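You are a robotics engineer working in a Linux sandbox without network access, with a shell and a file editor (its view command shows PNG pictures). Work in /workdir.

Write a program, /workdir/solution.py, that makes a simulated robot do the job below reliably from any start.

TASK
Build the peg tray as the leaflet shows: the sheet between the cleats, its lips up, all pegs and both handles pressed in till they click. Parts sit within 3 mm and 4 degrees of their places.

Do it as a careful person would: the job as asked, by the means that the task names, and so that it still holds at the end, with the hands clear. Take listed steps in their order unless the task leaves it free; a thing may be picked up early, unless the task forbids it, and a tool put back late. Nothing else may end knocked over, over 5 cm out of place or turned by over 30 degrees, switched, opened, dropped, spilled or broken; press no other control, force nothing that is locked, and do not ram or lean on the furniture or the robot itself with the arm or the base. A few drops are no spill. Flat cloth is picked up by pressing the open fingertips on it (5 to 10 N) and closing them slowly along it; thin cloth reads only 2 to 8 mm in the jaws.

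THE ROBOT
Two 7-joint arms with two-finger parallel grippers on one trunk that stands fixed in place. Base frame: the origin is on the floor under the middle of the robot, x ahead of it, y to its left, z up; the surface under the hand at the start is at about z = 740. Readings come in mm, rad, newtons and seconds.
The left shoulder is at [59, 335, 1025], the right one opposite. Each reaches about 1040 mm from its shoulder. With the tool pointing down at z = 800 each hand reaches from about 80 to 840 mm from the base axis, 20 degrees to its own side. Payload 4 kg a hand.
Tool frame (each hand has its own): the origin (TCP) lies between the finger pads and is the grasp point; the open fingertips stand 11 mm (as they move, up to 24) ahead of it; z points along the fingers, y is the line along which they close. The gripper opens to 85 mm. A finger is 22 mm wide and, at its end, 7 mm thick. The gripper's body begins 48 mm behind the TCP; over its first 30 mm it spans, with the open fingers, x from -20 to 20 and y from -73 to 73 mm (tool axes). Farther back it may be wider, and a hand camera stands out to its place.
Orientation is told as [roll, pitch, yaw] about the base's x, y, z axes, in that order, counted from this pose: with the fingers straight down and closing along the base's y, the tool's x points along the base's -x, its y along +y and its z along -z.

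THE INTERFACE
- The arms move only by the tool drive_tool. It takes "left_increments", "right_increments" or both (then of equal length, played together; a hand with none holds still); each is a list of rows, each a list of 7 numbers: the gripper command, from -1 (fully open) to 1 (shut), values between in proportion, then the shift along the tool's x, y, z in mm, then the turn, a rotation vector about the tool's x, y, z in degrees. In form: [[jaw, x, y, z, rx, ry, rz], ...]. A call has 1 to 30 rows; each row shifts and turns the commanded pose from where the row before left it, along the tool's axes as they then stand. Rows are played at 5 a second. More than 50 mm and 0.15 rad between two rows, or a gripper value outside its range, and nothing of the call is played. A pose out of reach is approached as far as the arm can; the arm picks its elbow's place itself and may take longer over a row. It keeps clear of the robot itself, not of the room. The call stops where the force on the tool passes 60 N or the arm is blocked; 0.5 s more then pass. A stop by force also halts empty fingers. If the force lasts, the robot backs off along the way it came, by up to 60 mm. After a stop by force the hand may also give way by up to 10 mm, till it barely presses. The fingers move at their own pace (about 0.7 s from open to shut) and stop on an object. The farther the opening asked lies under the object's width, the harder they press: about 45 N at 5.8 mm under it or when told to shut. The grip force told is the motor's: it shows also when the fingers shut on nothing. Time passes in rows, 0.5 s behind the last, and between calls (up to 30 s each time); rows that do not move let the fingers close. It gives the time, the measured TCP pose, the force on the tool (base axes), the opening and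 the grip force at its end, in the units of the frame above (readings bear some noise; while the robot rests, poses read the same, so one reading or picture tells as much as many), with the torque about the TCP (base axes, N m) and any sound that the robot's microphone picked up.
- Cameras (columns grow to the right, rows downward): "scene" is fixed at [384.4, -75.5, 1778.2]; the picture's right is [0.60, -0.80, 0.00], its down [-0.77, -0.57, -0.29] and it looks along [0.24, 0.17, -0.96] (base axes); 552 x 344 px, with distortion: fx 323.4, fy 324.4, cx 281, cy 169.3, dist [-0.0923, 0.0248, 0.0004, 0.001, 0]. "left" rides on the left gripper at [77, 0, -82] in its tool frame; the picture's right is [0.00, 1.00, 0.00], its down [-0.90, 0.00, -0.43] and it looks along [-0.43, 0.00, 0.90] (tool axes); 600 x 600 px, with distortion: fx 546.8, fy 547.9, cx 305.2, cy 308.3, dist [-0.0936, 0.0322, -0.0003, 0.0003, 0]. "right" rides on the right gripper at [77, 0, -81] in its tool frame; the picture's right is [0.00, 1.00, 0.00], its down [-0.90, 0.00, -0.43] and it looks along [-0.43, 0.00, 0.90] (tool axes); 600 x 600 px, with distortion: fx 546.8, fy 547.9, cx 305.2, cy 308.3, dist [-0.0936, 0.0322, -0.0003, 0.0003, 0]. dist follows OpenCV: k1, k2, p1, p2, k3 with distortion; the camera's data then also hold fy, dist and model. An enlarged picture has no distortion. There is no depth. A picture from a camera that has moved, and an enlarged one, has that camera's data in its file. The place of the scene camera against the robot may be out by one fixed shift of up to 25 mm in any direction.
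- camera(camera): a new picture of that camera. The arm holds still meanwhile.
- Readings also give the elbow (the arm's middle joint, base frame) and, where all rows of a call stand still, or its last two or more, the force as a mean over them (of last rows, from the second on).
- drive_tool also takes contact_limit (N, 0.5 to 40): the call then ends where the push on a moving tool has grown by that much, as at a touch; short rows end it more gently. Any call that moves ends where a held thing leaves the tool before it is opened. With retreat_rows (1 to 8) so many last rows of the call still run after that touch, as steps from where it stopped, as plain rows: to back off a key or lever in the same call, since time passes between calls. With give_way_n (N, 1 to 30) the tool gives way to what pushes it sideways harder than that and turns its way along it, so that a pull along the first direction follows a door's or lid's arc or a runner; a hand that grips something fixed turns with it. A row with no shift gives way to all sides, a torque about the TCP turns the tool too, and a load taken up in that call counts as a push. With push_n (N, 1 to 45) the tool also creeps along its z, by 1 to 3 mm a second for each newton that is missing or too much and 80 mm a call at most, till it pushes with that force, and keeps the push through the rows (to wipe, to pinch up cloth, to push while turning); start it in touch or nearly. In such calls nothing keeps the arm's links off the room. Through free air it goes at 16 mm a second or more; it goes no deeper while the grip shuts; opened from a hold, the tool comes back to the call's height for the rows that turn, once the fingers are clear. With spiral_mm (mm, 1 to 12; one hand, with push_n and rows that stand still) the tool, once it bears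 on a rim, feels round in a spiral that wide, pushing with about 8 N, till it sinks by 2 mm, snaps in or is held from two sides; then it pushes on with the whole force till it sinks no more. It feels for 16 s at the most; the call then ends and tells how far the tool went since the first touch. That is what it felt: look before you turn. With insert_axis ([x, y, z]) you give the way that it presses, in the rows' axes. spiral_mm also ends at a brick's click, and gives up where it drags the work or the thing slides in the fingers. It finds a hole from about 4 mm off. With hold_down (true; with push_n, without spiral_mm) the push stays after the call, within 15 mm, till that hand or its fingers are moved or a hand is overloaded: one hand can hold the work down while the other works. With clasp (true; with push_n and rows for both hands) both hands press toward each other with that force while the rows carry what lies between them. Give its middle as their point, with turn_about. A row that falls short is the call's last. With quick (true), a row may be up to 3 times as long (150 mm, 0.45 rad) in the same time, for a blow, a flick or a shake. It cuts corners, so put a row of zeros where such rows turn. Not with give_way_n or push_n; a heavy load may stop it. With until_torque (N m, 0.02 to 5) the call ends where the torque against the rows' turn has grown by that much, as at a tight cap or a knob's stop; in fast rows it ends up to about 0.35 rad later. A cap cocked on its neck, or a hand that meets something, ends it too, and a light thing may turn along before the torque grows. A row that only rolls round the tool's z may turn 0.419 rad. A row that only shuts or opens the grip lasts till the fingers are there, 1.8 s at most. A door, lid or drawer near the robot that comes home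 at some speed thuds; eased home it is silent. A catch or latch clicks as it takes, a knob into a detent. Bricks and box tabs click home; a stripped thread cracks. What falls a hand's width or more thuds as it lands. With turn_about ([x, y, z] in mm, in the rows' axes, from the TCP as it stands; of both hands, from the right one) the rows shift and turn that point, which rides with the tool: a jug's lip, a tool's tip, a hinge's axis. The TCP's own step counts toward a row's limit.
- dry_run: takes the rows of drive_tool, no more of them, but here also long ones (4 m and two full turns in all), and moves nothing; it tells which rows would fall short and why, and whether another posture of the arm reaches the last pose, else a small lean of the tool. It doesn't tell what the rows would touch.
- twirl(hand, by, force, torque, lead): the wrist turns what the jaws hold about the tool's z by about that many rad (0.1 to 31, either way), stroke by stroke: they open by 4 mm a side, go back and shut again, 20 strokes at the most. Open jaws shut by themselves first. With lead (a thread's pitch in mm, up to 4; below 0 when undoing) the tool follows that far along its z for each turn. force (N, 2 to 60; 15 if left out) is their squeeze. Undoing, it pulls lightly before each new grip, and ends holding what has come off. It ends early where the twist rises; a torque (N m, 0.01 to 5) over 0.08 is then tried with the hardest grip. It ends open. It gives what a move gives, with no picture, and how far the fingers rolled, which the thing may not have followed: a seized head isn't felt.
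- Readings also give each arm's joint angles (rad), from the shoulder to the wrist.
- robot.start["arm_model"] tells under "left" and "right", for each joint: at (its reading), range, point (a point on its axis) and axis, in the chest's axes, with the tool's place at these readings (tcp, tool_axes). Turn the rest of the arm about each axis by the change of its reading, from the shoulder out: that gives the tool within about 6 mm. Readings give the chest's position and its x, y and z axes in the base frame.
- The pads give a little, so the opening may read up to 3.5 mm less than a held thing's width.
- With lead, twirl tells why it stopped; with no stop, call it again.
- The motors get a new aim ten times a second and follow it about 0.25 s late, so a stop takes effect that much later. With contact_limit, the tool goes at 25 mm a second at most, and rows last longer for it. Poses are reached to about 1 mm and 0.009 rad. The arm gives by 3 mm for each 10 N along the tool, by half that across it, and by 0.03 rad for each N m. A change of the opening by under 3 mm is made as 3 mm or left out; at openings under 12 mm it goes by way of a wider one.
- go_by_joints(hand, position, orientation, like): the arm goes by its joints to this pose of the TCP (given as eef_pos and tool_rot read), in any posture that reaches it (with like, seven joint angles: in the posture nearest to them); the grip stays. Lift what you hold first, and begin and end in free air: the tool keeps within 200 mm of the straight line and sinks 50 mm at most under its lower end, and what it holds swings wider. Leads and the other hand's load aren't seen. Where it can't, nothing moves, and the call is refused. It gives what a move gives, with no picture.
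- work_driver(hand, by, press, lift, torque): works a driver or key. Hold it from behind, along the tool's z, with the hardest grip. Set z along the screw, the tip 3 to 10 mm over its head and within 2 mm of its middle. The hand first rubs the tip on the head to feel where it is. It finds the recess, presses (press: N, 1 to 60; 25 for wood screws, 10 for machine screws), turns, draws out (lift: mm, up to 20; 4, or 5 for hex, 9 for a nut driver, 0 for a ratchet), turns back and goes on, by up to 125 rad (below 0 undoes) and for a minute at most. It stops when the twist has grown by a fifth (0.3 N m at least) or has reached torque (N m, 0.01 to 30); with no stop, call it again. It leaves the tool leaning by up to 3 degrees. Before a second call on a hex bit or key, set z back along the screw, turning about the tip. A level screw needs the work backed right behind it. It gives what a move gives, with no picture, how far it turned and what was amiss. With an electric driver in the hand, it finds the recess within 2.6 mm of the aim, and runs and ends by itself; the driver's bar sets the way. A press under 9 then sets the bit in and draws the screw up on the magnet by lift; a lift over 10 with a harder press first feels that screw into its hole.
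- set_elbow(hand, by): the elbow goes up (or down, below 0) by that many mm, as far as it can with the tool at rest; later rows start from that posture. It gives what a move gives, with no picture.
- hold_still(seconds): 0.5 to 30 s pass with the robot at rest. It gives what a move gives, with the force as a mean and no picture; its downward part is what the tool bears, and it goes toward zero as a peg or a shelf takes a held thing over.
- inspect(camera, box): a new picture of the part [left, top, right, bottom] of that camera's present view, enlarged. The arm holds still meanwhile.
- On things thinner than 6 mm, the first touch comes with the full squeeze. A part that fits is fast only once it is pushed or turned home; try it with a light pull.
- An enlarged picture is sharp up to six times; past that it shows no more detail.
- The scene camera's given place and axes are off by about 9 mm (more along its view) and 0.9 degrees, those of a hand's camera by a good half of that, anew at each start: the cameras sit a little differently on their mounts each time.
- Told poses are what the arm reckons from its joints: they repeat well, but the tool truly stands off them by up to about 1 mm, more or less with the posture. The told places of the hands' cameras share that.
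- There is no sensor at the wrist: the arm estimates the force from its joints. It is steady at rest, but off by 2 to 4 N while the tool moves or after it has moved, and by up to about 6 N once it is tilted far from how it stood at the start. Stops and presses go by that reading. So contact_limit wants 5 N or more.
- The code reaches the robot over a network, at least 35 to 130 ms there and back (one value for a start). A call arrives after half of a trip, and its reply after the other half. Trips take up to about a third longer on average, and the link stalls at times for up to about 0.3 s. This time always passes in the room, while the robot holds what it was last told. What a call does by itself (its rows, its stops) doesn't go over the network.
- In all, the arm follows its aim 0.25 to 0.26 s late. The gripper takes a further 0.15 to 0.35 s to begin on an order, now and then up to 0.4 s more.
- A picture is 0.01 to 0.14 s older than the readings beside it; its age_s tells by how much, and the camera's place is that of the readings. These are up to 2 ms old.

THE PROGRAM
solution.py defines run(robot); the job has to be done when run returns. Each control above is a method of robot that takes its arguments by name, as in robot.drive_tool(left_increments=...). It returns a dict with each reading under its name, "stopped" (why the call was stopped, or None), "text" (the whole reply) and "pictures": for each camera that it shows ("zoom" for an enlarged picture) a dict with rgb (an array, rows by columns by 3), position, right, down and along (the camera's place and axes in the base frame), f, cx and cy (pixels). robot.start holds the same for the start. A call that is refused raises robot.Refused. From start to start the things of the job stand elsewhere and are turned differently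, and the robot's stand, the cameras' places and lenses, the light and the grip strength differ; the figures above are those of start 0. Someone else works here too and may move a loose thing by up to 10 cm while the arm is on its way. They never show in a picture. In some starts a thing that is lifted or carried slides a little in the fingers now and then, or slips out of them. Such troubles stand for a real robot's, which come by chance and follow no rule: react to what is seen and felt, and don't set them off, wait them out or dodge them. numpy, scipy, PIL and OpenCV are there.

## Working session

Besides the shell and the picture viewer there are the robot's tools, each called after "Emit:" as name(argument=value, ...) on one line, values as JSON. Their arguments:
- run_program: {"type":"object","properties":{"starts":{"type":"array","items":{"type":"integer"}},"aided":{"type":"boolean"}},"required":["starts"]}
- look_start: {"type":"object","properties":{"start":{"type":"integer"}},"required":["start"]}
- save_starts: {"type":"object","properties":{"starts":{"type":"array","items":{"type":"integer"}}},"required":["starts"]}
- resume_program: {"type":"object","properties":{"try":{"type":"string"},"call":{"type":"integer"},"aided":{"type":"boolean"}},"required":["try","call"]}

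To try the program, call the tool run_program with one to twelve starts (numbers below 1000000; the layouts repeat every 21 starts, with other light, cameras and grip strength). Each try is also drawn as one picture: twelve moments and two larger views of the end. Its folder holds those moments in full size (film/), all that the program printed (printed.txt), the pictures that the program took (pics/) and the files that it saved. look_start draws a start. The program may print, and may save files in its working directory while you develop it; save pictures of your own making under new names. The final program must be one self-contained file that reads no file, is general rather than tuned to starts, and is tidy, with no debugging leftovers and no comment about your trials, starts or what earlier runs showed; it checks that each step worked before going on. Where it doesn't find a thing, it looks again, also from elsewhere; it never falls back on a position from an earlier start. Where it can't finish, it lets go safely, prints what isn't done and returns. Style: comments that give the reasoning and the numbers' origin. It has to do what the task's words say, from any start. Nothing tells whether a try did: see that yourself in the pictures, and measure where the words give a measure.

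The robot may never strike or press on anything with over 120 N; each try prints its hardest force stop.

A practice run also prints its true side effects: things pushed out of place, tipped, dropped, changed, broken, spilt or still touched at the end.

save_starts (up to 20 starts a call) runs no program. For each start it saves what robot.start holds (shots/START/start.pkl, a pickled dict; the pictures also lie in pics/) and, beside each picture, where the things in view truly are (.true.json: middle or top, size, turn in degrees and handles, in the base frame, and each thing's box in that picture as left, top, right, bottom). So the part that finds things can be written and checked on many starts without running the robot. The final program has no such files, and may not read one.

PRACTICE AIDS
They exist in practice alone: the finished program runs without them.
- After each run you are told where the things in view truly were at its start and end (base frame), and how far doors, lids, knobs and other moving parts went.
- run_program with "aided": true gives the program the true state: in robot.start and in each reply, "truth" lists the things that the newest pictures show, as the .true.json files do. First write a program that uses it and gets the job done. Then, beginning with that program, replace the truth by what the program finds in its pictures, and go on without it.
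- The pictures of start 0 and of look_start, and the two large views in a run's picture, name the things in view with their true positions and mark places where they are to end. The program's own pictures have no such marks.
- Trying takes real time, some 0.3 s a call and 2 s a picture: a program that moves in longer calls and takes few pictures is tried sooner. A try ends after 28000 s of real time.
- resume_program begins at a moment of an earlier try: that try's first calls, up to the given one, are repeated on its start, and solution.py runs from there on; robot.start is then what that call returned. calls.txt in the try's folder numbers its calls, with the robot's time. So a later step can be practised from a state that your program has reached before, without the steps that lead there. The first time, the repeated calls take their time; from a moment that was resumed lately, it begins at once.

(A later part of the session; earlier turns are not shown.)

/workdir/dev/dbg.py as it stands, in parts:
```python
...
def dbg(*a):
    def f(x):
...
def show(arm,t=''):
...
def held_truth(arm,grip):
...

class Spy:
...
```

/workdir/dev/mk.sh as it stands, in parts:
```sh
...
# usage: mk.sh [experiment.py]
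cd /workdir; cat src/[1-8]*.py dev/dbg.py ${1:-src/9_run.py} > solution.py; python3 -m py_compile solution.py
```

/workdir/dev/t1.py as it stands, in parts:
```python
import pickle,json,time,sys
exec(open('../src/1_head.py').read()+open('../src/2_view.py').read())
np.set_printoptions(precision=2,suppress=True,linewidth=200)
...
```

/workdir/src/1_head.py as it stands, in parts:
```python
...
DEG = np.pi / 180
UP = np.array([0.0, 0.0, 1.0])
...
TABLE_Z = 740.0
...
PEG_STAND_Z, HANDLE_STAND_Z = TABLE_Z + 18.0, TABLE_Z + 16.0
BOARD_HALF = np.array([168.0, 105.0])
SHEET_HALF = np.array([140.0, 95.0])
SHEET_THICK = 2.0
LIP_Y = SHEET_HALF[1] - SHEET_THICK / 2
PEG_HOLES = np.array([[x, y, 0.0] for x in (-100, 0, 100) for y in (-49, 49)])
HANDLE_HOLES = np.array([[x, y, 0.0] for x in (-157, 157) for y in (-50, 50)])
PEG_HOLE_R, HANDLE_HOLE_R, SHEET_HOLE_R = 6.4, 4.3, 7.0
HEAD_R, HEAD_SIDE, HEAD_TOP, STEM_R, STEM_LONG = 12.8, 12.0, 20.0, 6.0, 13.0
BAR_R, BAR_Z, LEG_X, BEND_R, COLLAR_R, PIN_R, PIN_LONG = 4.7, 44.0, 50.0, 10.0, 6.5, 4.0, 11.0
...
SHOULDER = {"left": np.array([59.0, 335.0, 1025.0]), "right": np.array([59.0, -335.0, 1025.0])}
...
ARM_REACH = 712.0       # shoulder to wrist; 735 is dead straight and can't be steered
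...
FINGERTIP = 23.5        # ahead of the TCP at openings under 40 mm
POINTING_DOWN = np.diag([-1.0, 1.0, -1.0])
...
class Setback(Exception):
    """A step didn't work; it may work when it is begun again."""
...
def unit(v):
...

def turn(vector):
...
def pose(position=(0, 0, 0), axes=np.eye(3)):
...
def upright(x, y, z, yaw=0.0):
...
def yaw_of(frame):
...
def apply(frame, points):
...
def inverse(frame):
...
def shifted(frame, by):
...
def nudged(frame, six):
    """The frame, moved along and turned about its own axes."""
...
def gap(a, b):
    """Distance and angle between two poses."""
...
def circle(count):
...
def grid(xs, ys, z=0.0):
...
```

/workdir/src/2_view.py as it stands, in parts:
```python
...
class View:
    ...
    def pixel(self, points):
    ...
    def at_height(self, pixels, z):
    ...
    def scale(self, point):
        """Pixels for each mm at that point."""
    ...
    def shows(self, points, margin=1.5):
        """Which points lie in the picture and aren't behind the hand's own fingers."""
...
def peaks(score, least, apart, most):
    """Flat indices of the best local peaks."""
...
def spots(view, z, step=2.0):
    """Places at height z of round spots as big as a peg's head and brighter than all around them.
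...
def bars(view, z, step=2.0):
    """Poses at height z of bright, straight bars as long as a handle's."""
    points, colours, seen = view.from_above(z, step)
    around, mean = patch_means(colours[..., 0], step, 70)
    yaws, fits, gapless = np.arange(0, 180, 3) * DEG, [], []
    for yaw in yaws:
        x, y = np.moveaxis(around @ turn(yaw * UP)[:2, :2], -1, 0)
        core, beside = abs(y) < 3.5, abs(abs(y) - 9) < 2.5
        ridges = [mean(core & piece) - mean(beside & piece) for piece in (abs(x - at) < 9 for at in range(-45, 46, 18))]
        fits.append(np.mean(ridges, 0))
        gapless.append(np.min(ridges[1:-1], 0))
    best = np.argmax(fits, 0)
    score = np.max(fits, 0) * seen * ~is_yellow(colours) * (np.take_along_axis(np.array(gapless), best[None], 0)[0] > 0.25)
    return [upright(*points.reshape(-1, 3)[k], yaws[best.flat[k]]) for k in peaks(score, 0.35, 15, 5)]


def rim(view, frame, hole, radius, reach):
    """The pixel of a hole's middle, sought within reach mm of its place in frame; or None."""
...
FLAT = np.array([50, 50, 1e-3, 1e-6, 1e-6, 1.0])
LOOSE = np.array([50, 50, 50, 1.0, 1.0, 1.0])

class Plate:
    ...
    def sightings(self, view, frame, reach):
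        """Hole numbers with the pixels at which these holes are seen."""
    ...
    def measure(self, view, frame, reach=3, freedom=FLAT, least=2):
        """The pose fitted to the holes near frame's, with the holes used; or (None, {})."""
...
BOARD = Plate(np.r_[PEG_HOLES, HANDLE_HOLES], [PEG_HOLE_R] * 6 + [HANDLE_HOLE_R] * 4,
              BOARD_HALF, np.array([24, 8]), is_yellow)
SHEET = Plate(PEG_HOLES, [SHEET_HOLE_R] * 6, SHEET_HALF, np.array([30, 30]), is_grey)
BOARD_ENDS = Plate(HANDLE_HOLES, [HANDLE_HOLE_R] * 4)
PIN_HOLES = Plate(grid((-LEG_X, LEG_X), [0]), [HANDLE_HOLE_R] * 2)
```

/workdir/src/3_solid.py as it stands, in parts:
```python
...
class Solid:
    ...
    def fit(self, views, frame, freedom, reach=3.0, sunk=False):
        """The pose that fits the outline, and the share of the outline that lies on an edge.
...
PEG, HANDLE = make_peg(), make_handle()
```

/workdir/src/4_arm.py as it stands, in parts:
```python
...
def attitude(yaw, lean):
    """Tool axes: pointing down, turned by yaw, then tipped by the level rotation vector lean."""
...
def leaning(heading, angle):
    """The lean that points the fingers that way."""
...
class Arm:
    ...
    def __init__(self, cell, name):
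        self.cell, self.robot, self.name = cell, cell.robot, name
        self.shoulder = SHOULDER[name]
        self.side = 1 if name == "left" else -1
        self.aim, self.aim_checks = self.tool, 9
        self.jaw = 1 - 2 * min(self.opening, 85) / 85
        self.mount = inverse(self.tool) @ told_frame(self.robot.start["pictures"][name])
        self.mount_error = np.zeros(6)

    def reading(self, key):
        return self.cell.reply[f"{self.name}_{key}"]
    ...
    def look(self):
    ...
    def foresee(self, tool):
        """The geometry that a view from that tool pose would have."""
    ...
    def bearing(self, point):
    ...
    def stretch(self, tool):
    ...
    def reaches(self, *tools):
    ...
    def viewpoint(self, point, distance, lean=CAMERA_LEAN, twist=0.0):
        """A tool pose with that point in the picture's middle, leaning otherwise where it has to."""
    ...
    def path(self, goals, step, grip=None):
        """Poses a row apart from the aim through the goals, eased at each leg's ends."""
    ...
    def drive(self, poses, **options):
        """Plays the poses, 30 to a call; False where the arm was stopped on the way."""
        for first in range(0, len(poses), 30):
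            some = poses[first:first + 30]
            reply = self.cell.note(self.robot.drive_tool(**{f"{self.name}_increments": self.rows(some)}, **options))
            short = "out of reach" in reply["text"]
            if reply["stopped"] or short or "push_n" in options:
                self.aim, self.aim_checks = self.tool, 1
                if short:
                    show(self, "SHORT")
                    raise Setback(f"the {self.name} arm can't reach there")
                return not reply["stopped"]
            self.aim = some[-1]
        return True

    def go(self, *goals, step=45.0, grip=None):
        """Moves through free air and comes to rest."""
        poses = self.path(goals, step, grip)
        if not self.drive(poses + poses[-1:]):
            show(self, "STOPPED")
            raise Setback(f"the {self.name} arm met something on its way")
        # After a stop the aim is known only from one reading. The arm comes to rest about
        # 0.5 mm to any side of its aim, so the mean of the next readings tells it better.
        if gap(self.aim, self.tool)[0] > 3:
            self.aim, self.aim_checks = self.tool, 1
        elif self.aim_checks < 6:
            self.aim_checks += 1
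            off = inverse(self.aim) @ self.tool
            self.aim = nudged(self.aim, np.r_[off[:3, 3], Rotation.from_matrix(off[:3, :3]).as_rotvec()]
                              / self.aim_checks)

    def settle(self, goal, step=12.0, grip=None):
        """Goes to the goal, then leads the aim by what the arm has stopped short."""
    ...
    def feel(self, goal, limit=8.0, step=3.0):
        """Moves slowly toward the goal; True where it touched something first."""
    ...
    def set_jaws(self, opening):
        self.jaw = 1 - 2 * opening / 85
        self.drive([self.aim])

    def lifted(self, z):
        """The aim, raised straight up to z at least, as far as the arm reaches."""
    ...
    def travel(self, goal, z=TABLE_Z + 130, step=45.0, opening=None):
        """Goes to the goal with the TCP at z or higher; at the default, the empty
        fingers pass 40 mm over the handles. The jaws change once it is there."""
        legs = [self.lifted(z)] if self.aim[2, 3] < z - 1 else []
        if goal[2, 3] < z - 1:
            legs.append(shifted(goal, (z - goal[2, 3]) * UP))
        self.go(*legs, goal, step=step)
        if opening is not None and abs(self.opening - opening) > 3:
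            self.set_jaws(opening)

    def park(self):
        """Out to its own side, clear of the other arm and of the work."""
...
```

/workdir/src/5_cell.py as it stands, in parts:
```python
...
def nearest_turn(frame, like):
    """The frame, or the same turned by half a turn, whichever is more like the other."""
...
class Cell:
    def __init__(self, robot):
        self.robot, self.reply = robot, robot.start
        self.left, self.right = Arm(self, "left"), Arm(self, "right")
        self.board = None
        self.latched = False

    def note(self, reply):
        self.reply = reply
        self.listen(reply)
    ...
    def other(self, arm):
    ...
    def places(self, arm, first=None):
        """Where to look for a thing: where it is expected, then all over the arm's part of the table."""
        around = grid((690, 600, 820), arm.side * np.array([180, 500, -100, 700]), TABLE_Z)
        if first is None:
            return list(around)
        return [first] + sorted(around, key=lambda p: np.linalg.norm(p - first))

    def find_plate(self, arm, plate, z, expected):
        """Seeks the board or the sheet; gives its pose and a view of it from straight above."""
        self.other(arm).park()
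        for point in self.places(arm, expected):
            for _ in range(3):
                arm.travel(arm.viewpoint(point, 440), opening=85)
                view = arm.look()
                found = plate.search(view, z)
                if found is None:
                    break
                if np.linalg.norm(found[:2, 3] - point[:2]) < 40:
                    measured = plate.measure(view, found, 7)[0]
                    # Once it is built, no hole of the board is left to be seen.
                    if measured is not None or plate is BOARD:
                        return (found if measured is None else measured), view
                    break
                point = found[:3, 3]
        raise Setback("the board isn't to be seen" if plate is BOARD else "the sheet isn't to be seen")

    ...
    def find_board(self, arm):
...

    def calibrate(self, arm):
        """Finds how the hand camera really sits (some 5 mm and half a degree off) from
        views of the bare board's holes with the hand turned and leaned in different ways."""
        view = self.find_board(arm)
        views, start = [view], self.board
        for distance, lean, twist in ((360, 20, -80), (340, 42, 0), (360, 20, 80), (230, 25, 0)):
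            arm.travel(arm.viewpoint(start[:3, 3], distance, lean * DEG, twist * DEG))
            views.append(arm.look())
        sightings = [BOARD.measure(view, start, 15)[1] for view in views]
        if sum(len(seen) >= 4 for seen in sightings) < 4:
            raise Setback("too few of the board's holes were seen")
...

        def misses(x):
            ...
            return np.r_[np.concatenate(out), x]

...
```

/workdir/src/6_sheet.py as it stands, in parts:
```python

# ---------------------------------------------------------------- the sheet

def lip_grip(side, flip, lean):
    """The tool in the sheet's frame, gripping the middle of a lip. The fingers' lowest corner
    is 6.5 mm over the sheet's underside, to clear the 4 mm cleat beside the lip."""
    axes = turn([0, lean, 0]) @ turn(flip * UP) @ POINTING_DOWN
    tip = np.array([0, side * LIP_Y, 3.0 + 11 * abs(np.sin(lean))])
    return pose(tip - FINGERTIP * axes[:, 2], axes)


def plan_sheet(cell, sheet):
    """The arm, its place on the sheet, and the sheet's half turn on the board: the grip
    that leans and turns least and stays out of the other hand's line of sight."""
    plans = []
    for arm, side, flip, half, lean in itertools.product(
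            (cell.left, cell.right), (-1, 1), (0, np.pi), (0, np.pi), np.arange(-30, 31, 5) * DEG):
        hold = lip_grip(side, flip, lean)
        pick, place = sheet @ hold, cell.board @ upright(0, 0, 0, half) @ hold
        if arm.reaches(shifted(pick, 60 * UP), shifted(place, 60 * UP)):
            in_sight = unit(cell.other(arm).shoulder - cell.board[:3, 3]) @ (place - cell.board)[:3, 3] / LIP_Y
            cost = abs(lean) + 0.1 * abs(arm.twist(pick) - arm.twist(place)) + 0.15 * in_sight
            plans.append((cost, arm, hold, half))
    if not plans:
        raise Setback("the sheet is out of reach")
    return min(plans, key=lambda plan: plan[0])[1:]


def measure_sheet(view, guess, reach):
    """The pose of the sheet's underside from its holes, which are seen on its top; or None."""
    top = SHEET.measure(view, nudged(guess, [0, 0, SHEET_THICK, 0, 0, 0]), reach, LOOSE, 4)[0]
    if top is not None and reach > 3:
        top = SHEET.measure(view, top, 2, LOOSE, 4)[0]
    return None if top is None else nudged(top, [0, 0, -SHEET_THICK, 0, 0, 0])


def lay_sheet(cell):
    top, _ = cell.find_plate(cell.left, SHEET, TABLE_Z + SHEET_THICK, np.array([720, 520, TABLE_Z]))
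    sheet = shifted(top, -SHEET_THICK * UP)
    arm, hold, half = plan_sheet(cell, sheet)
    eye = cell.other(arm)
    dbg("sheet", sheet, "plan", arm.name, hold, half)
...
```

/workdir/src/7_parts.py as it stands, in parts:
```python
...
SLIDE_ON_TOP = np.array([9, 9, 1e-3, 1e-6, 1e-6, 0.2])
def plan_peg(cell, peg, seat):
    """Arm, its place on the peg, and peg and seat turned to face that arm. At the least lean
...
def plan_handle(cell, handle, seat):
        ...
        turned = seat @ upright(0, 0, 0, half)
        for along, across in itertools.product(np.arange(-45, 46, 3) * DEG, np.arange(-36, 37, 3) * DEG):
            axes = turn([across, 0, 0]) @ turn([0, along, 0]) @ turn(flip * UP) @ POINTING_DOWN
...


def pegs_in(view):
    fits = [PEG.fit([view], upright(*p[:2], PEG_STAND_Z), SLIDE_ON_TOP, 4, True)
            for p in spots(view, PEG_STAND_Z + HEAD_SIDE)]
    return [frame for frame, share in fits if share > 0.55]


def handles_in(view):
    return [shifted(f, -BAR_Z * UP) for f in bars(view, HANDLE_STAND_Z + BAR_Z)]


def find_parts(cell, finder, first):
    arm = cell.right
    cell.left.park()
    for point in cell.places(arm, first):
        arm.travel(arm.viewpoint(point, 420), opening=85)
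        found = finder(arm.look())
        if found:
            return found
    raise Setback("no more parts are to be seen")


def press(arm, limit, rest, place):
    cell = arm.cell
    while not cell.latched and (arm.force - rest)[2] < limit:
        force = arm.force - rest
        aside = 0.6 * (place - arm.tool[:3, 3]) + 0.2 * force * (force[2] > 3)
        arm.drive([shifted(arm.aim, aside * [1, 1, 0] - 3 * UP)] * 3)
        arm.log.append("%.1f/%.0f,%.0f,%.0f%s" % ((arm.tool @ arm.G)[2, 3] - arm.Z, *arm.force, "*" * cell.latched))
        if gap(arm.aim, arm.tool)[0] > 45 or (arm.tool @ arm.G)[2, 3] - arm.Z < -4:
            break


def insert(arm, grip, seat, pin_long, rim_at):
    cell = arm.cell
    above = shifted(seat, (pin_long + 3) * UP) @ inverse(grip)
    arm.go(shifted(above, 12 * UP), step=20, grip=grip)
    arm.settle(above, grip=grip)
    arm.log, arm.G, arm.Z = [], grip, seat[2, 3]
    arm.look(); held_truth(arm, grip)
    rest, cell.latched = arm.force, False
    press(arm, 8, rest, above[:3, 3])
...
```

View /tmp/a.png

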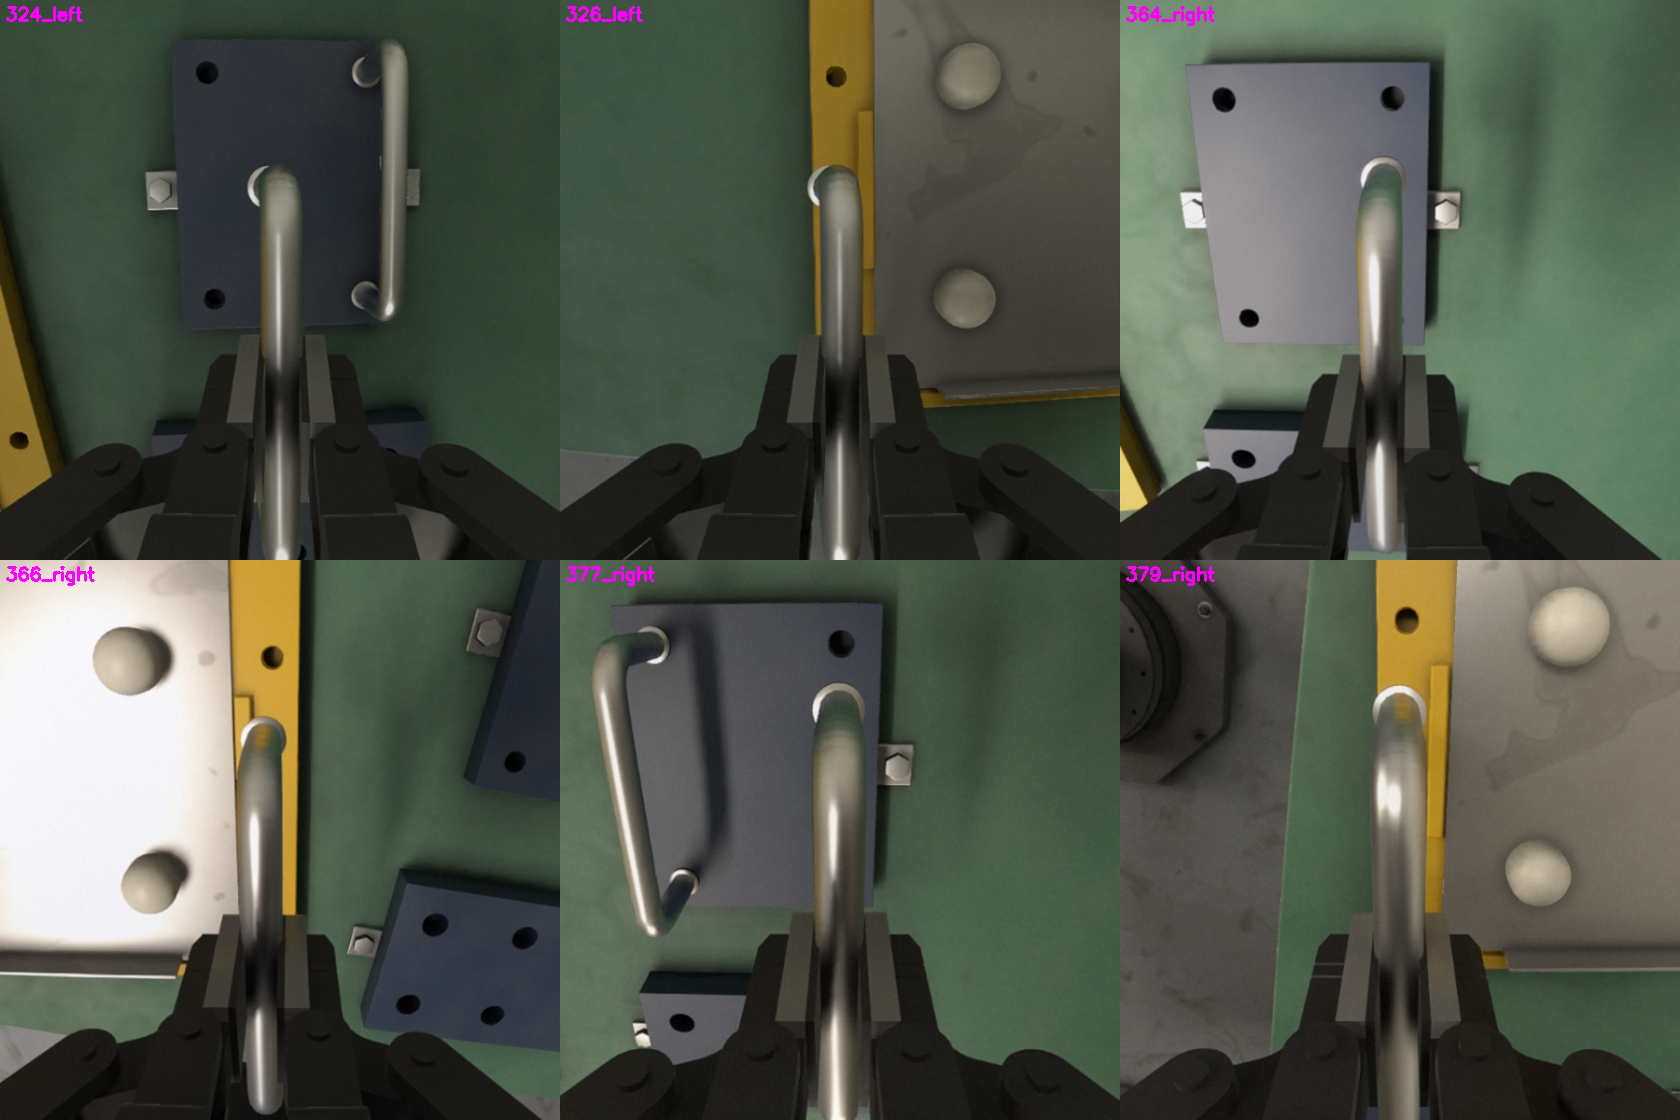

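```bash
cd /workdir; python3 - <<'E'
def sub(fn,a,b,cnt=1):
    s=open(fn).read(); assert a in s,(fn,a); open(fn,'w').write(s.replace(a,b,cnt))
sub('src/2_view.py','peaks(score, 0.35, 15, 5)','peaks(score, 0.35, 15, 8)')
sub('src/2_view.py','''LOOSE = np.array''','''NEARLY_FLAT = np.array([50, 50, 5, 0.013, 0.013, 1.0])
LOOSE = np.array''')
sub('src/4_arm.py','''        self.mount_error = np.zeros(6)
''','''        self.mount_error = np.zeros(6)
        self.view, self.holding = None, False
''')
sub('src/4_arm.py','''                if short:
                    show(self, "SHORT")
''','''                if short:
                    show(self, "SHORT")
''')
sub('src/4_arm.py','''            raise Setback(f"the {self.name} arm met something on its way")''','''            raise Setback(f"the {self.name} arm was stopped: {self.cell.reply['stopped']}")''')
sub('src/4_arm.py','''        self.drive([self.aim])

''','''        self.holding = False
        self.drive([self.aim])

    def grasp(self, width):
        """Shuts the jaws on a thing of that width."""
        self.set_jaws(0)
        if abs(self.opening - width) > 1 + 0.1 * width:
            raise Setback(f"the jaws shut to {self.opening:.1f} mm instead of {width:.1f}")
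        self.holding = True

    def release(self, clearance=8):
        self.set_jaws(min(self.opening + 2 * clearance, 85))

    def relax(self):
        """Takes the aim back to where the tool is, which ends a push."""
        self.drive(self.path([self.tool], 5))

''')
sub('src/4_arm.py','if opening is not None and abs(','if opening is not None and not self.holding and abs(')
sub('src/5_cell.py','''        self.latched = False

''','''        self.latched = False
        self.pegs, self.handles, self.filled = [], [], set()

''')
sub('src/5_cell.py','''                    measured = plate.measure(view, found, 7)[0]
''','''                    measured = plate.measure(view, found, 7, *((LOOSE, 4) if plate is SHEET else ()))[0]
''')
sub('src/5_cell.py','''    def calibrate(self, arm):''','''    def let_go(self):
        """Sets down what is still held, opens the jaws and lifts both hands clear."""
        for arm in (self.left, self.right):
            arm.aim, arm.aim_checks = arm.tool, 1
            if arm.holding and arm.opening > 1:
                arm.feel(shifted(arm.aim, (TABLE_Z + FINGERTIP - arm.aim[2, 3]) * UP), 6)
            if arm.jaw == 1:
                arm.release()
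            arm.drive(arm.path([arm.lifted(TABLE_Z + 130)], 15))

    def calibrate(self, arm):''')
open('src/6_sheet.py','w').write('''
# ---------------------------------------------------------------- the sheet

def lip_grip(side, flip, lean):
    """The tool in the sheet's frame, gripping the middle of a lip as low as it can: the
    sheet's weight pries at the jaws, and the lip's 18 mm are all the lever that they have."""
    axes = turn([0, lean, 0]) @ turn(flip * UP) @ POINTING_DOWN
    tip = np.array([0, side * LIP_Y, SHEET_THICK + 0.5 + 11 * abs(np.sin(lean))])
    return pose(tip - FINGERTIP * axes[:, 2], axes)


def plan_sheet(cell, sheet):
    """The arm, its place on the sheet, and the sheet's half turn on the board: the grip
    that leans and turns least and hides least from the other hand's camera."""
    plans = []
    for arm, side, flip, half, lean in itertools.product(
            (cell.left, cell.right), (-1, 1), (0, np.pi), (0, np.pi), np.arange(-30, 31, 5) * DEG):
        hold = lip_grip(side, flip, lean)
        pick, place = sheet @ hold, cell.board @ upright(0, 0, 0, half) @ hold
        if arm.reaches(shifted(pick, 80 * UP), shifted(place, 80 * UP)):
            to_eye = unit(cell.other(arm).shoulder - cell.board[:3, 3])
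            in_sight = to_eye @ ((place - cell.board)[:3, 3] / LIP_Y + place[:3, 0])
            cost = abs(lean) + 0.1 * abs(arm.twist(pick) - arm.twist(place)) + 0.15 * in_sight
            plans.append((cost, arm, hold, half))
    if not plans:
        raise Setback("the sheet is out of reach")
    return min(plans, key=lambda plan: plan[0])[1:]


def measure_sheet(view, guess, reach, least=4):
    """The pose of the sheet's underside from its holes, which are seen on its top; or None."""
    top = SHEET.measure(view, nudged(guess, [0, 0, SHEET_THICK, 0, 0, 0]), reach, LOOSE, least)[0]
    if top is not None and reach > 3:
        top = SHEET.measure(view, top, 2, LOOSE, least)[0]
    return None if top is None else nudged(top, [0, 0, -SHEET_THICK, 0, 0, 0])


def find_sheet(cell, expected):
    """The sheet's pose, and the view that shows it."""
    top, view = cell.find_plate(cell.left, SHEET, TABLE_Z + 10, expected)
    sheet = nudged(top, [0, 0, -SHEET_THICK, 0, 0, 0])
    if sheet[2, 3] < TABLE_Z + 3:
        flat = SHEET.measure(view, upright(*top[:2, 3], TABLE_Z + SHEET_THICK, yaw_of(top)))[0]
        sheet = sheet if flat is None else shifted(flat, -SHEET_THICK * UP)
    return sheet, view


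def is_laid(view, sheet, board):
    """Between the cleats the sheet has 1 mm of play; on one, its middle is 2 mm too high."""
    board = BOARD_ENDS.measure(view, board, 6, NEARLY_FLAT, 3)[0]
    if board is None or sheet is None:
        return False
    off = inverse(board) @ nearest_turn(sheet, board)
    corners = grid((-1, 1), (-1, 1)) * [*SHEET_HALF, 0]
    dbg("is_laid", off, abs(apply(off, corners) - corners)[:, :2].max())
    return abs(apply(off, corners) - corners)[:, :2].max() < 1.9 and off[2, 3] < 1.3


def take_sheet(arm, sheet, hold):
    """Grips the lip; gives the sheet's pose in the tool."""
    pick = sheet @ hold
    arm.travel(shifted(pick, 60 * UP), opening=25)
    if not SHEET.sightings(arm.look(), nudged(sheet, [0, 0, SHEET_THICK, 0, 0, 0]), 3):
        raise Setback("the sheet isn't where it was")
    arm.settle(shifted(pick, 24 * UP))
    if not arm.feel(shifted(arm.aim, -20 * UP), 6):
        arm.feel(shifted(arm.aim, -12 * UP), 6, 1.5)
    show(arm, "felt"); dbg("depth", (arm.tool - pick)[:3, 3])
    if arm.tool[2, 3] > pick[2, 3] + 5:
        raise Setback("the fingers came down on the lip")
    arm.drive([shifted(arm.tool, UP)] * 2)
    arm.grasp(SHEET_THICK)
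    return inverse(arm.tool) @ sheet


def lift_sheet(arm):
    """Lifts till the far edge is 20 mm over the cleats. A weak grip lets it hang by up to
    25 degrees, which the jaws tell: 17 mm of droop for each mm that they are pried open."""
    low, shut, height = arm.aim, arm.opening, 0
    while height < (wanted := min(45 + 17 * (arm.opening - shut), 140)):
        height = wanted + 10
        arm.go(shifted(low, height * UP), step=10)
    show(arm, "lifted %.0f %.1f" % (height, arm.reading("grasp_force")))
    return TABLE_Z + height


def lower_sheet(arm, eye, grip, board, half):
    """Steers the sheet over the cleats by the other hand's pictures, and sets it down.
    The droop is left alone: the far edge lands first, and the sheet levels as the lip follows."""
    lip = pose(apply(inverse(grip), FINGERTIP * UP))
    arm.go(board @ upright(0, 0, 12, half) @ inverse(grip), step=10, grip=grip)
    for _ in range(6):
        view = eye.look()
        followed = BOARD_ENDS.measure(view, board, 4)[0]
        if followed is not None and gap(followed, board)[0] > 0.8:
            board = followed
        goal, seen = board @ upright(0, 0, 0, half), measure_sheet(view, arm.tool @ grip, 12, 3)
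        if seen is None:
            dbg("UNSEEN")
            break
        droop = Rotation.from_matrix((inverse(goal) @ seen)[:3, :3]).as_rotvec()[0]
        level = seen @ lip @ pose(axes=turn([-droop, 0, 0])) @ inverse(lip)
        off = inverse(goal) @ level
        dbg("sheet in board", off, "droop", droop / DEG, "slid", inverse(arm.tool @ grip) @ level, "board", None if followed is None else inverse(board) @ followed)
        if off[2, 3] < 10 and abs(off[:2, 3]).max() < 0.45 and abs(yaw_of(off)) < 0.2 * DEG:
            break
        grip = inverse(arm.tool) @ level
        arm.go(shifted(goal, 7 * UP) @ inverse(level) @ arm.aim, step=8, grip=grip)
    arm.feel(shifted(arm.aim, -16 * UP), 6, 1.5)
    arm.release()
    arm.go(shifted(arm.aim, 60 * UP), step=15)


def lay_sheet(cell):
    sheet, view = find_sheet(cell, cell.sheet_place)
    if is_laid(view, sheet, cell.board):
        return
    arm, hold, half = plan_sheet(cell, sheet)
    eye = cell.other(arm)
    dbg("sheet", sheet, "plan", arm.name, hold, half)

    def watch(plate):
        """From farther back than it stands out, the eye leaves the other arm room."""
        eye.travel(eye.viewpoint(cell.board[:3, 3], 450, 65 * DEG), opening=85)
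        view = eye.look()
        board = plate.measure(view, cell.board, 6, NEARLY_FLAT, 3)[0]
        if board is None:
            raise Setback("the board isn't where it was")
        return board

    nearly_there = gap(nearest_turn(sheet, cell.board), cell.board)[0] < 15
    board = watch(BOARD_ENDS) if nearly_there else None
    grip = take_sheet(arm, sheet, hold)
    z = lift_sheet(arm)
    if not nearly_there:
        # It is turned near the table's front edge, where its corners clear the leaflet.
        x, y = np.clip(cell.board[0, 3] - 80, 580, 640), cell.board[1, 3] + arm.side * 340
        yaws = yaw_of(sheet), yaw_of(cell.board) + half
        cell.sheet_place = np.array([x, y, TABLE_Z])
        arm.go(*(upright(x, y, z, yaw) @ inverse(grip) for yaw in yaws), step=20, grip=grip)
        board = watch(BOARD)
        arm.go(upright(*board[:2, 3], z, yaw_of(board) + half) @ inverse(grip), step=20, grip=grip)
    cell.sheet_place = board[:3, 3]
    lower_sheet(arm, eye, grip, board, half)
    view = cell.find_board(cell.left)
    if not is_laid(view, measure_sheet(view, cell.board, 6), cell.board):
        raise Setback("the sheet doesn't lie between the cleats")
''')
sub('src/5_cell.py','''        self.pegs, self.handles''','''        self.sheet_place = None
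        self.pegs, self.handles''')
sub('src/5_cell.py','''        around = grid((690, 600, 820), arm.side * np.array([180, 500, -100, 700]), TABLE_Z)
''','''        around = grid((690, 600, 820), arm.side * np.array([180, 500, -100, 700]), TABLE_Z)
''')
s=open('src/7_parts.py').read()
head=s[:s.index('def pegs_in(view):')]
head=head.replace('np.arange(-45, 46, 3) * DEG, np.arange(-36, 37, 3) * DEG','np.arange(-51, 52, 3) * DEG, np.arange(-45, 46, 3) * DEG')
open('src/7_parts.py','w').write(head+'''def pegs_in(view):
    fits = [PEG.fit([view], upright(*p[:2], PEG_STAND_Z), SLIDE_ON_TOP, 4, True)
            for p in spots(view, PEG_STAND_Z + HEAD_SIDE)]
    return [frame for frame, share in fits if share > 0.55]


def handles_in(view):
    """The two handles in their stand. Bright bars are also found on the leaflet and along
    the sheet's lips, but only the handles stand side by side, 70 mm apart."""
    for a, b in itertools.combinations(bars(view, HANDLE_STAND_Z + BAR_Z), 2):
        off = inverse(a) @ nearest_turn(b, a)
        if abs(off[0, 3]) < 14 and abs(abs(off[1, 3]) - 70) < 6 and abs(yaw_of(off)) < 7 * DEG:
            return [shifted(f, -BAR_Z * UP) for f in (a, b)]
    return []


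def find_parts(cell, finder):
    """The parts in their stand, those nearest to the board first."""
    arm = cell.right
    cell.left.park()
    for point in cell.places(arm, cell.board[:3, 3] + [0, -300, 0]):
        arm.travel(arm.viewpoint(point, 420), opening=85)
        found = [f for f in finder(arm.look()) if not cell.on_board(f)]
        if found:
            dbg("found", *found)
            return sorted(found, key=lambda f: -f[1, 3])
    raise Setback("no more parts are to be seen")


def press(arm, height, limit, rest, place):
    """Lowers the aim in steps of some 4 N till a click, that force, or a slide in the jaws.
    Under load the arm swerves, which would cock a handle and drag the board; so each step
    also leads the tool back over its place and yields to what pushes it sideways."""
    cell = arm.cell
    for _ in range(24):
        force = arm.force - rest
        if cell.latched or force[2] > limit or height() < -2.5:
            break
        aside = 0.6 * (place - arm.tool[:3, 3]) + 0.2 * force * (force[2] > 3)
        arm.drive([shifted(arm.aim, aside * [1, 1, 0] - 3 * UP)] * 3)
        LOG.append("%.1f/%.0f,%.0f,%.0f%s" % (height(), *arm.force, "*" * cell.latched))


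def insert(arm, grip, seat, pin_long, entered):
    """Pushes the held part into its seat; True once its pins are at least that deep."""
    def height():
        return (arm.tool @ grip)[2, 3] - seat[2, 3]

    cell = arm.cell
    above = shifted(seat, (pin_long + 3) * UP) @ inverse(grip)
    arm.go(shifted(above, 12 * UP), step=20, grip=grip)
    arm.settle(above, grip=grip)
    LOG.clear(); arm.look(); held_truth(arm, grip)
    rest, cell.latched = arm.force, False
    press(arm, height, 8, rest, above[:3, 3])
    if height() > pin_long - entered:
        arm.drive([arm.aim] * 2, push_n=12, spiral_mm=4, insert_axis=(-UP @ arm.tool[:3, :3]).tolist())
        show(arm, "SPIRAL")
        above = arm.tool
    inside = height() < pin_long - entered
    if inside:
        press(arm, height, 24, rest, above[:3, 3])
    dbg("pressed", cell.latched, " ".join(LOG), "at", inverse(seat) @ arm.tool @ grip)
    arm.relax()
    return inside


def tamp(cell, top, bar=None):
    """Presses a part home with the shut fingertips; top is where its highest point is to end.
    The tips' lowest edge lies level, and across a bar, so that the push is straight down."""
    plans = []
    for arm, lean, aside, twist in itertools.product(
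            (cell.left, cell.right), np.arange(10, 51, 4) * DEG, np.arange(-45, 46, 15) * DEG, (-1, 1)):
        heading = arm.bearing(top) + aside
        axes = attitude(heading + twist * np.pi / 2, leaning(heading, lean))
        tool = pose(top - axes @ [0, -7 * np.sign(axes[2, 1]), FINGERTIP], axes)
        if arm.reaches(shifted(tool, 30 * UP)) and (bar is None or abs(axes[:, 0] @ bar) < np.cos(30 * DEG)):
            plans.append((lean + 0.1 * abs(aside), arm, tool))
    if not plans:
        raise Setback("the part is out of reach")
    _, arm, tool = min(plans, key=lambda plan: plan[0])

    def height():
        return arm.tool[2, 3] - tool[2, 3]

    cell.other(arm).park()
    arm.travel(shifted(tool, 40 * UP), opening=0)
    arm.settle(shifted(tool, 14 * UP))
    LOG.clear()
    rest, cell.latched = arm.force, False
    press(arm, height, 30, rest, tool[:3, 3])
    # A part that was home already can't click again, but it bears the whole push down there.
    home = cell.latched or (abs(height()) < 1.8 and (arm.force - rest)[2] > 30)
    dbg("TAMPED", arm.name, tool, home, cell.latched, " ".join(LOG))
    cell.latched = home
    arm.relax()
    arm.go(shifted(arm.aim, 30 * UP), step=15)
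    if not cell.latched:
        raise Setback("it didn't click")


def held_peg(view, grip):
    """The peg's pose in the tool. The jaws centre it between them; the picture tells the rest."""
    held, share = PEG.fit([view], view.tool @ grip, np.array([3, 1e-3, 1e-3, 1e-6, 1e-6, 1e-6]), 3, True)
    dbg("held", inverse(view.tool @ grip) @ held, share)
    return inverse(view.tool) @ held if share > 0.4 else grip


def place_peg(cell, hole):
    cell.pegs = cell.pegs or find_parts(cell, pegs_in)
    view = cell.find_board(cell.left)
    seat = cell.board @ upright(*PEG_HOLES[hole][:2], SHEET_THICK)
    px = rim(view, seat, np.zeros(3), SHEET_HOLE_R, 3)
    askew = np.zeros(3) if px is None else view.at_height(px, seat[2, 3]) - seat[:3, 3]
    arm, hold, peg, seat = plan_peg(cell, cell.pegs.pop(0), seat)
    dbg("PEG", hole, arm.name, "board", cell.board, "askew", askew)
    cell.other(arm).park()
    arm.travel(nudged(peg @ hold, [0, 0, -70, 0, 0, 0]), z=TABLE_Z + 110, opening=35)
    peg, share = PEG.fit([arm.look()], peg, SLIDE_ON_TOP * [1, 1, 1, 1, 1, 0], 5, True)
    if share < 0.55:
        raise Setback("the peg isn't where it was")
    arm.go(shifted(peg @ hold, 25 * UP), step=20)
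    arm.settle(peg @ hold)
    arm.grasp(2 * HEAD_R)
    grip = inverse(arm.tool) @ peg
    grip[1, 3] = 0
    arm.go(shifted(arm.aim, 20 * UP), step=6)
    grip = held_peg(arm.look(), grip)
    held_truth(arm, grip)
    arm.travel(nudged(seat @ inverse(grip), [0, 0, -70, 0, 0, 0]), z=TABLE_Z + 110, step=30)
    view = arm.look()
    held_peg(view, grip)
    px = rim(view, seat, np.zeros(3), SHEET_HOLE_R, 6)
    if px is None:
        raise Setback("the hole isn't where it was")
    moved = view.at_height(px, seat[2, 3]) - 0.7 * askew - seat[:3, 3]
    dbg("hole", moved, arm.opening)
    if not insert(arm, grip, shifted(seat, moved), STEM_LONG, 3.5):
        raise Setback("the peg didn't find its hole")
    cell.filled.add(hole)
    arm.release(5)
    arm.go(shifted(arm.aim, 40 * UP), step=20)


def fit_peg(cell, hole):
    cell.latched = False
    if hole not in cell.filled:
        place_peg(cell, hole)
    if not cell.latched:
        cell.find_board(cell.left)
        tamp(cell, apply(cell.board, PEG_HOLES[hole] + (SHEET_THICK + HEAD_TOP) * UP))


def past_the_handle(arm, frame, grip):
    """The nearest tool pose over frame from which the camera sees both holes there,
    past the fingers and the held handle. Its pins pass 10 mm over the other handle."""
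    holes = apply(frame, PIN_HOLES.holes)
    rings = (holes[:, None] + 11 * circle(12)).reshape(-1, 3)
    wire = np.concatenate([np.linspace((-LEG_X, 0, BAR_Z), (LEG_X, 0, BAR_Z), 40)]
                          + [np.linspace((x, 0, -PIN_LONG), (x, 0, BAR_Z), 20) for x in (-LEG_X, LEG_X)])
    for offset in sorted(grid(range(-90, 91, 10), range(-60, 61, 10), 70), key=np.linalg.norm):
        held = frame @ pose(offset)
        view = arm.foresee(held @ inverse(grip))
        if arm.stretch(view.tool) < ARM_REACH + 8 and view.shows(rings).all():
            apart = np.linalg.norm(view.pixel(apply(held, wire))[:, None] - view.pixel(holes), axis=-1)
            if apart.min() > 22 * view.scale(frame[:3, 3]):
                return view.tool
    raise Setback("the handle's holes can't be brought into sight")


def handle_seat(cell, end):
    return cell.board @ upright(end * HANDLE_HOLES[-1, 0], 0, 0, np.pi / 2)


def place_handle(cell, end):
    cell.handles = cell.handles or find_parts(cell, handles_in)
    cell.find_board(cell.left)
    arm, hold, handle, seat = plan_handle(cell, cell.handles[0], handle_seat(cell, end))
    dbg("HANDLE", end, arm.name, hold, handle, seat)
    cell.other(arm).park()
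    arm.travel(arm.viewpoint(handle[:3, 3], 260), opening=85)
    handle, share = HANDLE.fit([arm.look()], handle, SLIDE_ON_TOP, 7, True)
    arm.travel(shifted(handle @ hold, 40 * UP), opening=26)
    arm.settle(handle @ hold)
    arm.grasp(2 * BAR_R)
    cell.handles.pop(0)
    gripped = arm.tool
    grip = inverse(gripped) @ handle
    arm.go(shifted(arm.aim, 18 * UP), step=5)
    arm.go(shifted(arm.aim, 52 * UP), step=15)
    arm.go(past_the_handle(arm, handle, grip), step=20)
    socket = PIN_HOLES.measure(arm.look(), handle, 4, FLAT + [0, 0, 0.5, 0, 0, 0])[0]
    dbg("handle", handle, share, "socket", socket, arm.opening)
    if socket is not None:
        grip = inverse(gripped) @ socket
    held_truth(arm, grip)
    arm.go(past_the_handle(arm, seat, grip), step=25, grip=grip)
    found = PIN_HOLES.measure(arm.look(), seat, 5, FLAT + [0, 0, 0.5, 0, 0, 0])[0]
    dbg("seat", seat, "found", found, arm.opening)
    if found is None:
        raise Setback("the handle's holes aren't where they were")
    if not insert(arm, grip, found, PIN_LONG, 7):
        raise Setback("the handle didn't find its holes")
    cell.filled.add(("handle", end))
    arm.release()
    arm.go(shifted(arm.aim, 40 * UP), step=20)


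def fit_handle(cell, end):
    cell.latched = False
    if ("handle", end) not in cell.filled:
        place_handle(cell, end)
    if not cell.latched:
        cell.find_board(cell.left)
        seat = handle_seat(cell, end)
        tamp(cell, apply(seat, (BAR_Z + BAR_R) * UP), seat[:3, 0])
''')
sub('src/5_cell.py','''    def let_go(self):''','''    def on_board(self, frame):
        return np.all(abs((inverse(self.board) @ frame)[:2, 3]) < BOARD_HALF)

    def let_go(self):''')
open('src/9_run.py','w').write('''

def persist(cell, name, tries, step, *arguments):
    """Does a step, and begins it again after a setback; False where it can't be done."""
    for _ in range(tries):
        try:
            step(cell, *arguments)
            return True
        except (Setback, cell.robot.Refused) as why:
            print(f"{name}: {why}")
            dbg("SETBACK", name, why, cell.robot.n); cell.robot.camera(camera="scene"); cell.left.look(); cell.right.look()
            cell.let_go()
    return False


def run(robot):
    robot = Spy(robot)
    cell = Cell(robot)
    ok = persist(cell, "right camera", 3, Cell.calibrate, cell.right) and persist(cell, "left camera", 3, Cell.calibrate, cell.left)
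    import pickle; c=cell; pickle.dump((c.board,c.left.mount,c.right.mount,c.left.mount_error,c.right.mount_error),open('state.pkl','wb'))
    cell.sheet_place = cell.board[:3, 3] + [20, 350, 0]
    ok = ok and persist(cell, "sheet", 5, lay_sheet)
    for hole in range(6):
        ok = ok and persist(cell, "peg", 2, fit_peg, hole)
    far = 1 if (cell.board[:3, 3] - SHOULDER["right"]) @ cell.board[:3, 0] > 0 else -1
    for end in (far, -far):
        ok = ok and persist(cell, "handle", 2, fit_handle, end)
    cell.left.park()
    cell.right.park()
    dbg("DONE", ok, cell.reply["time_s"])
''')
open('dev/dbg.py','a').write('LOG=[]\n')
E
dev/mk.sh
```

```text
(no output)
```

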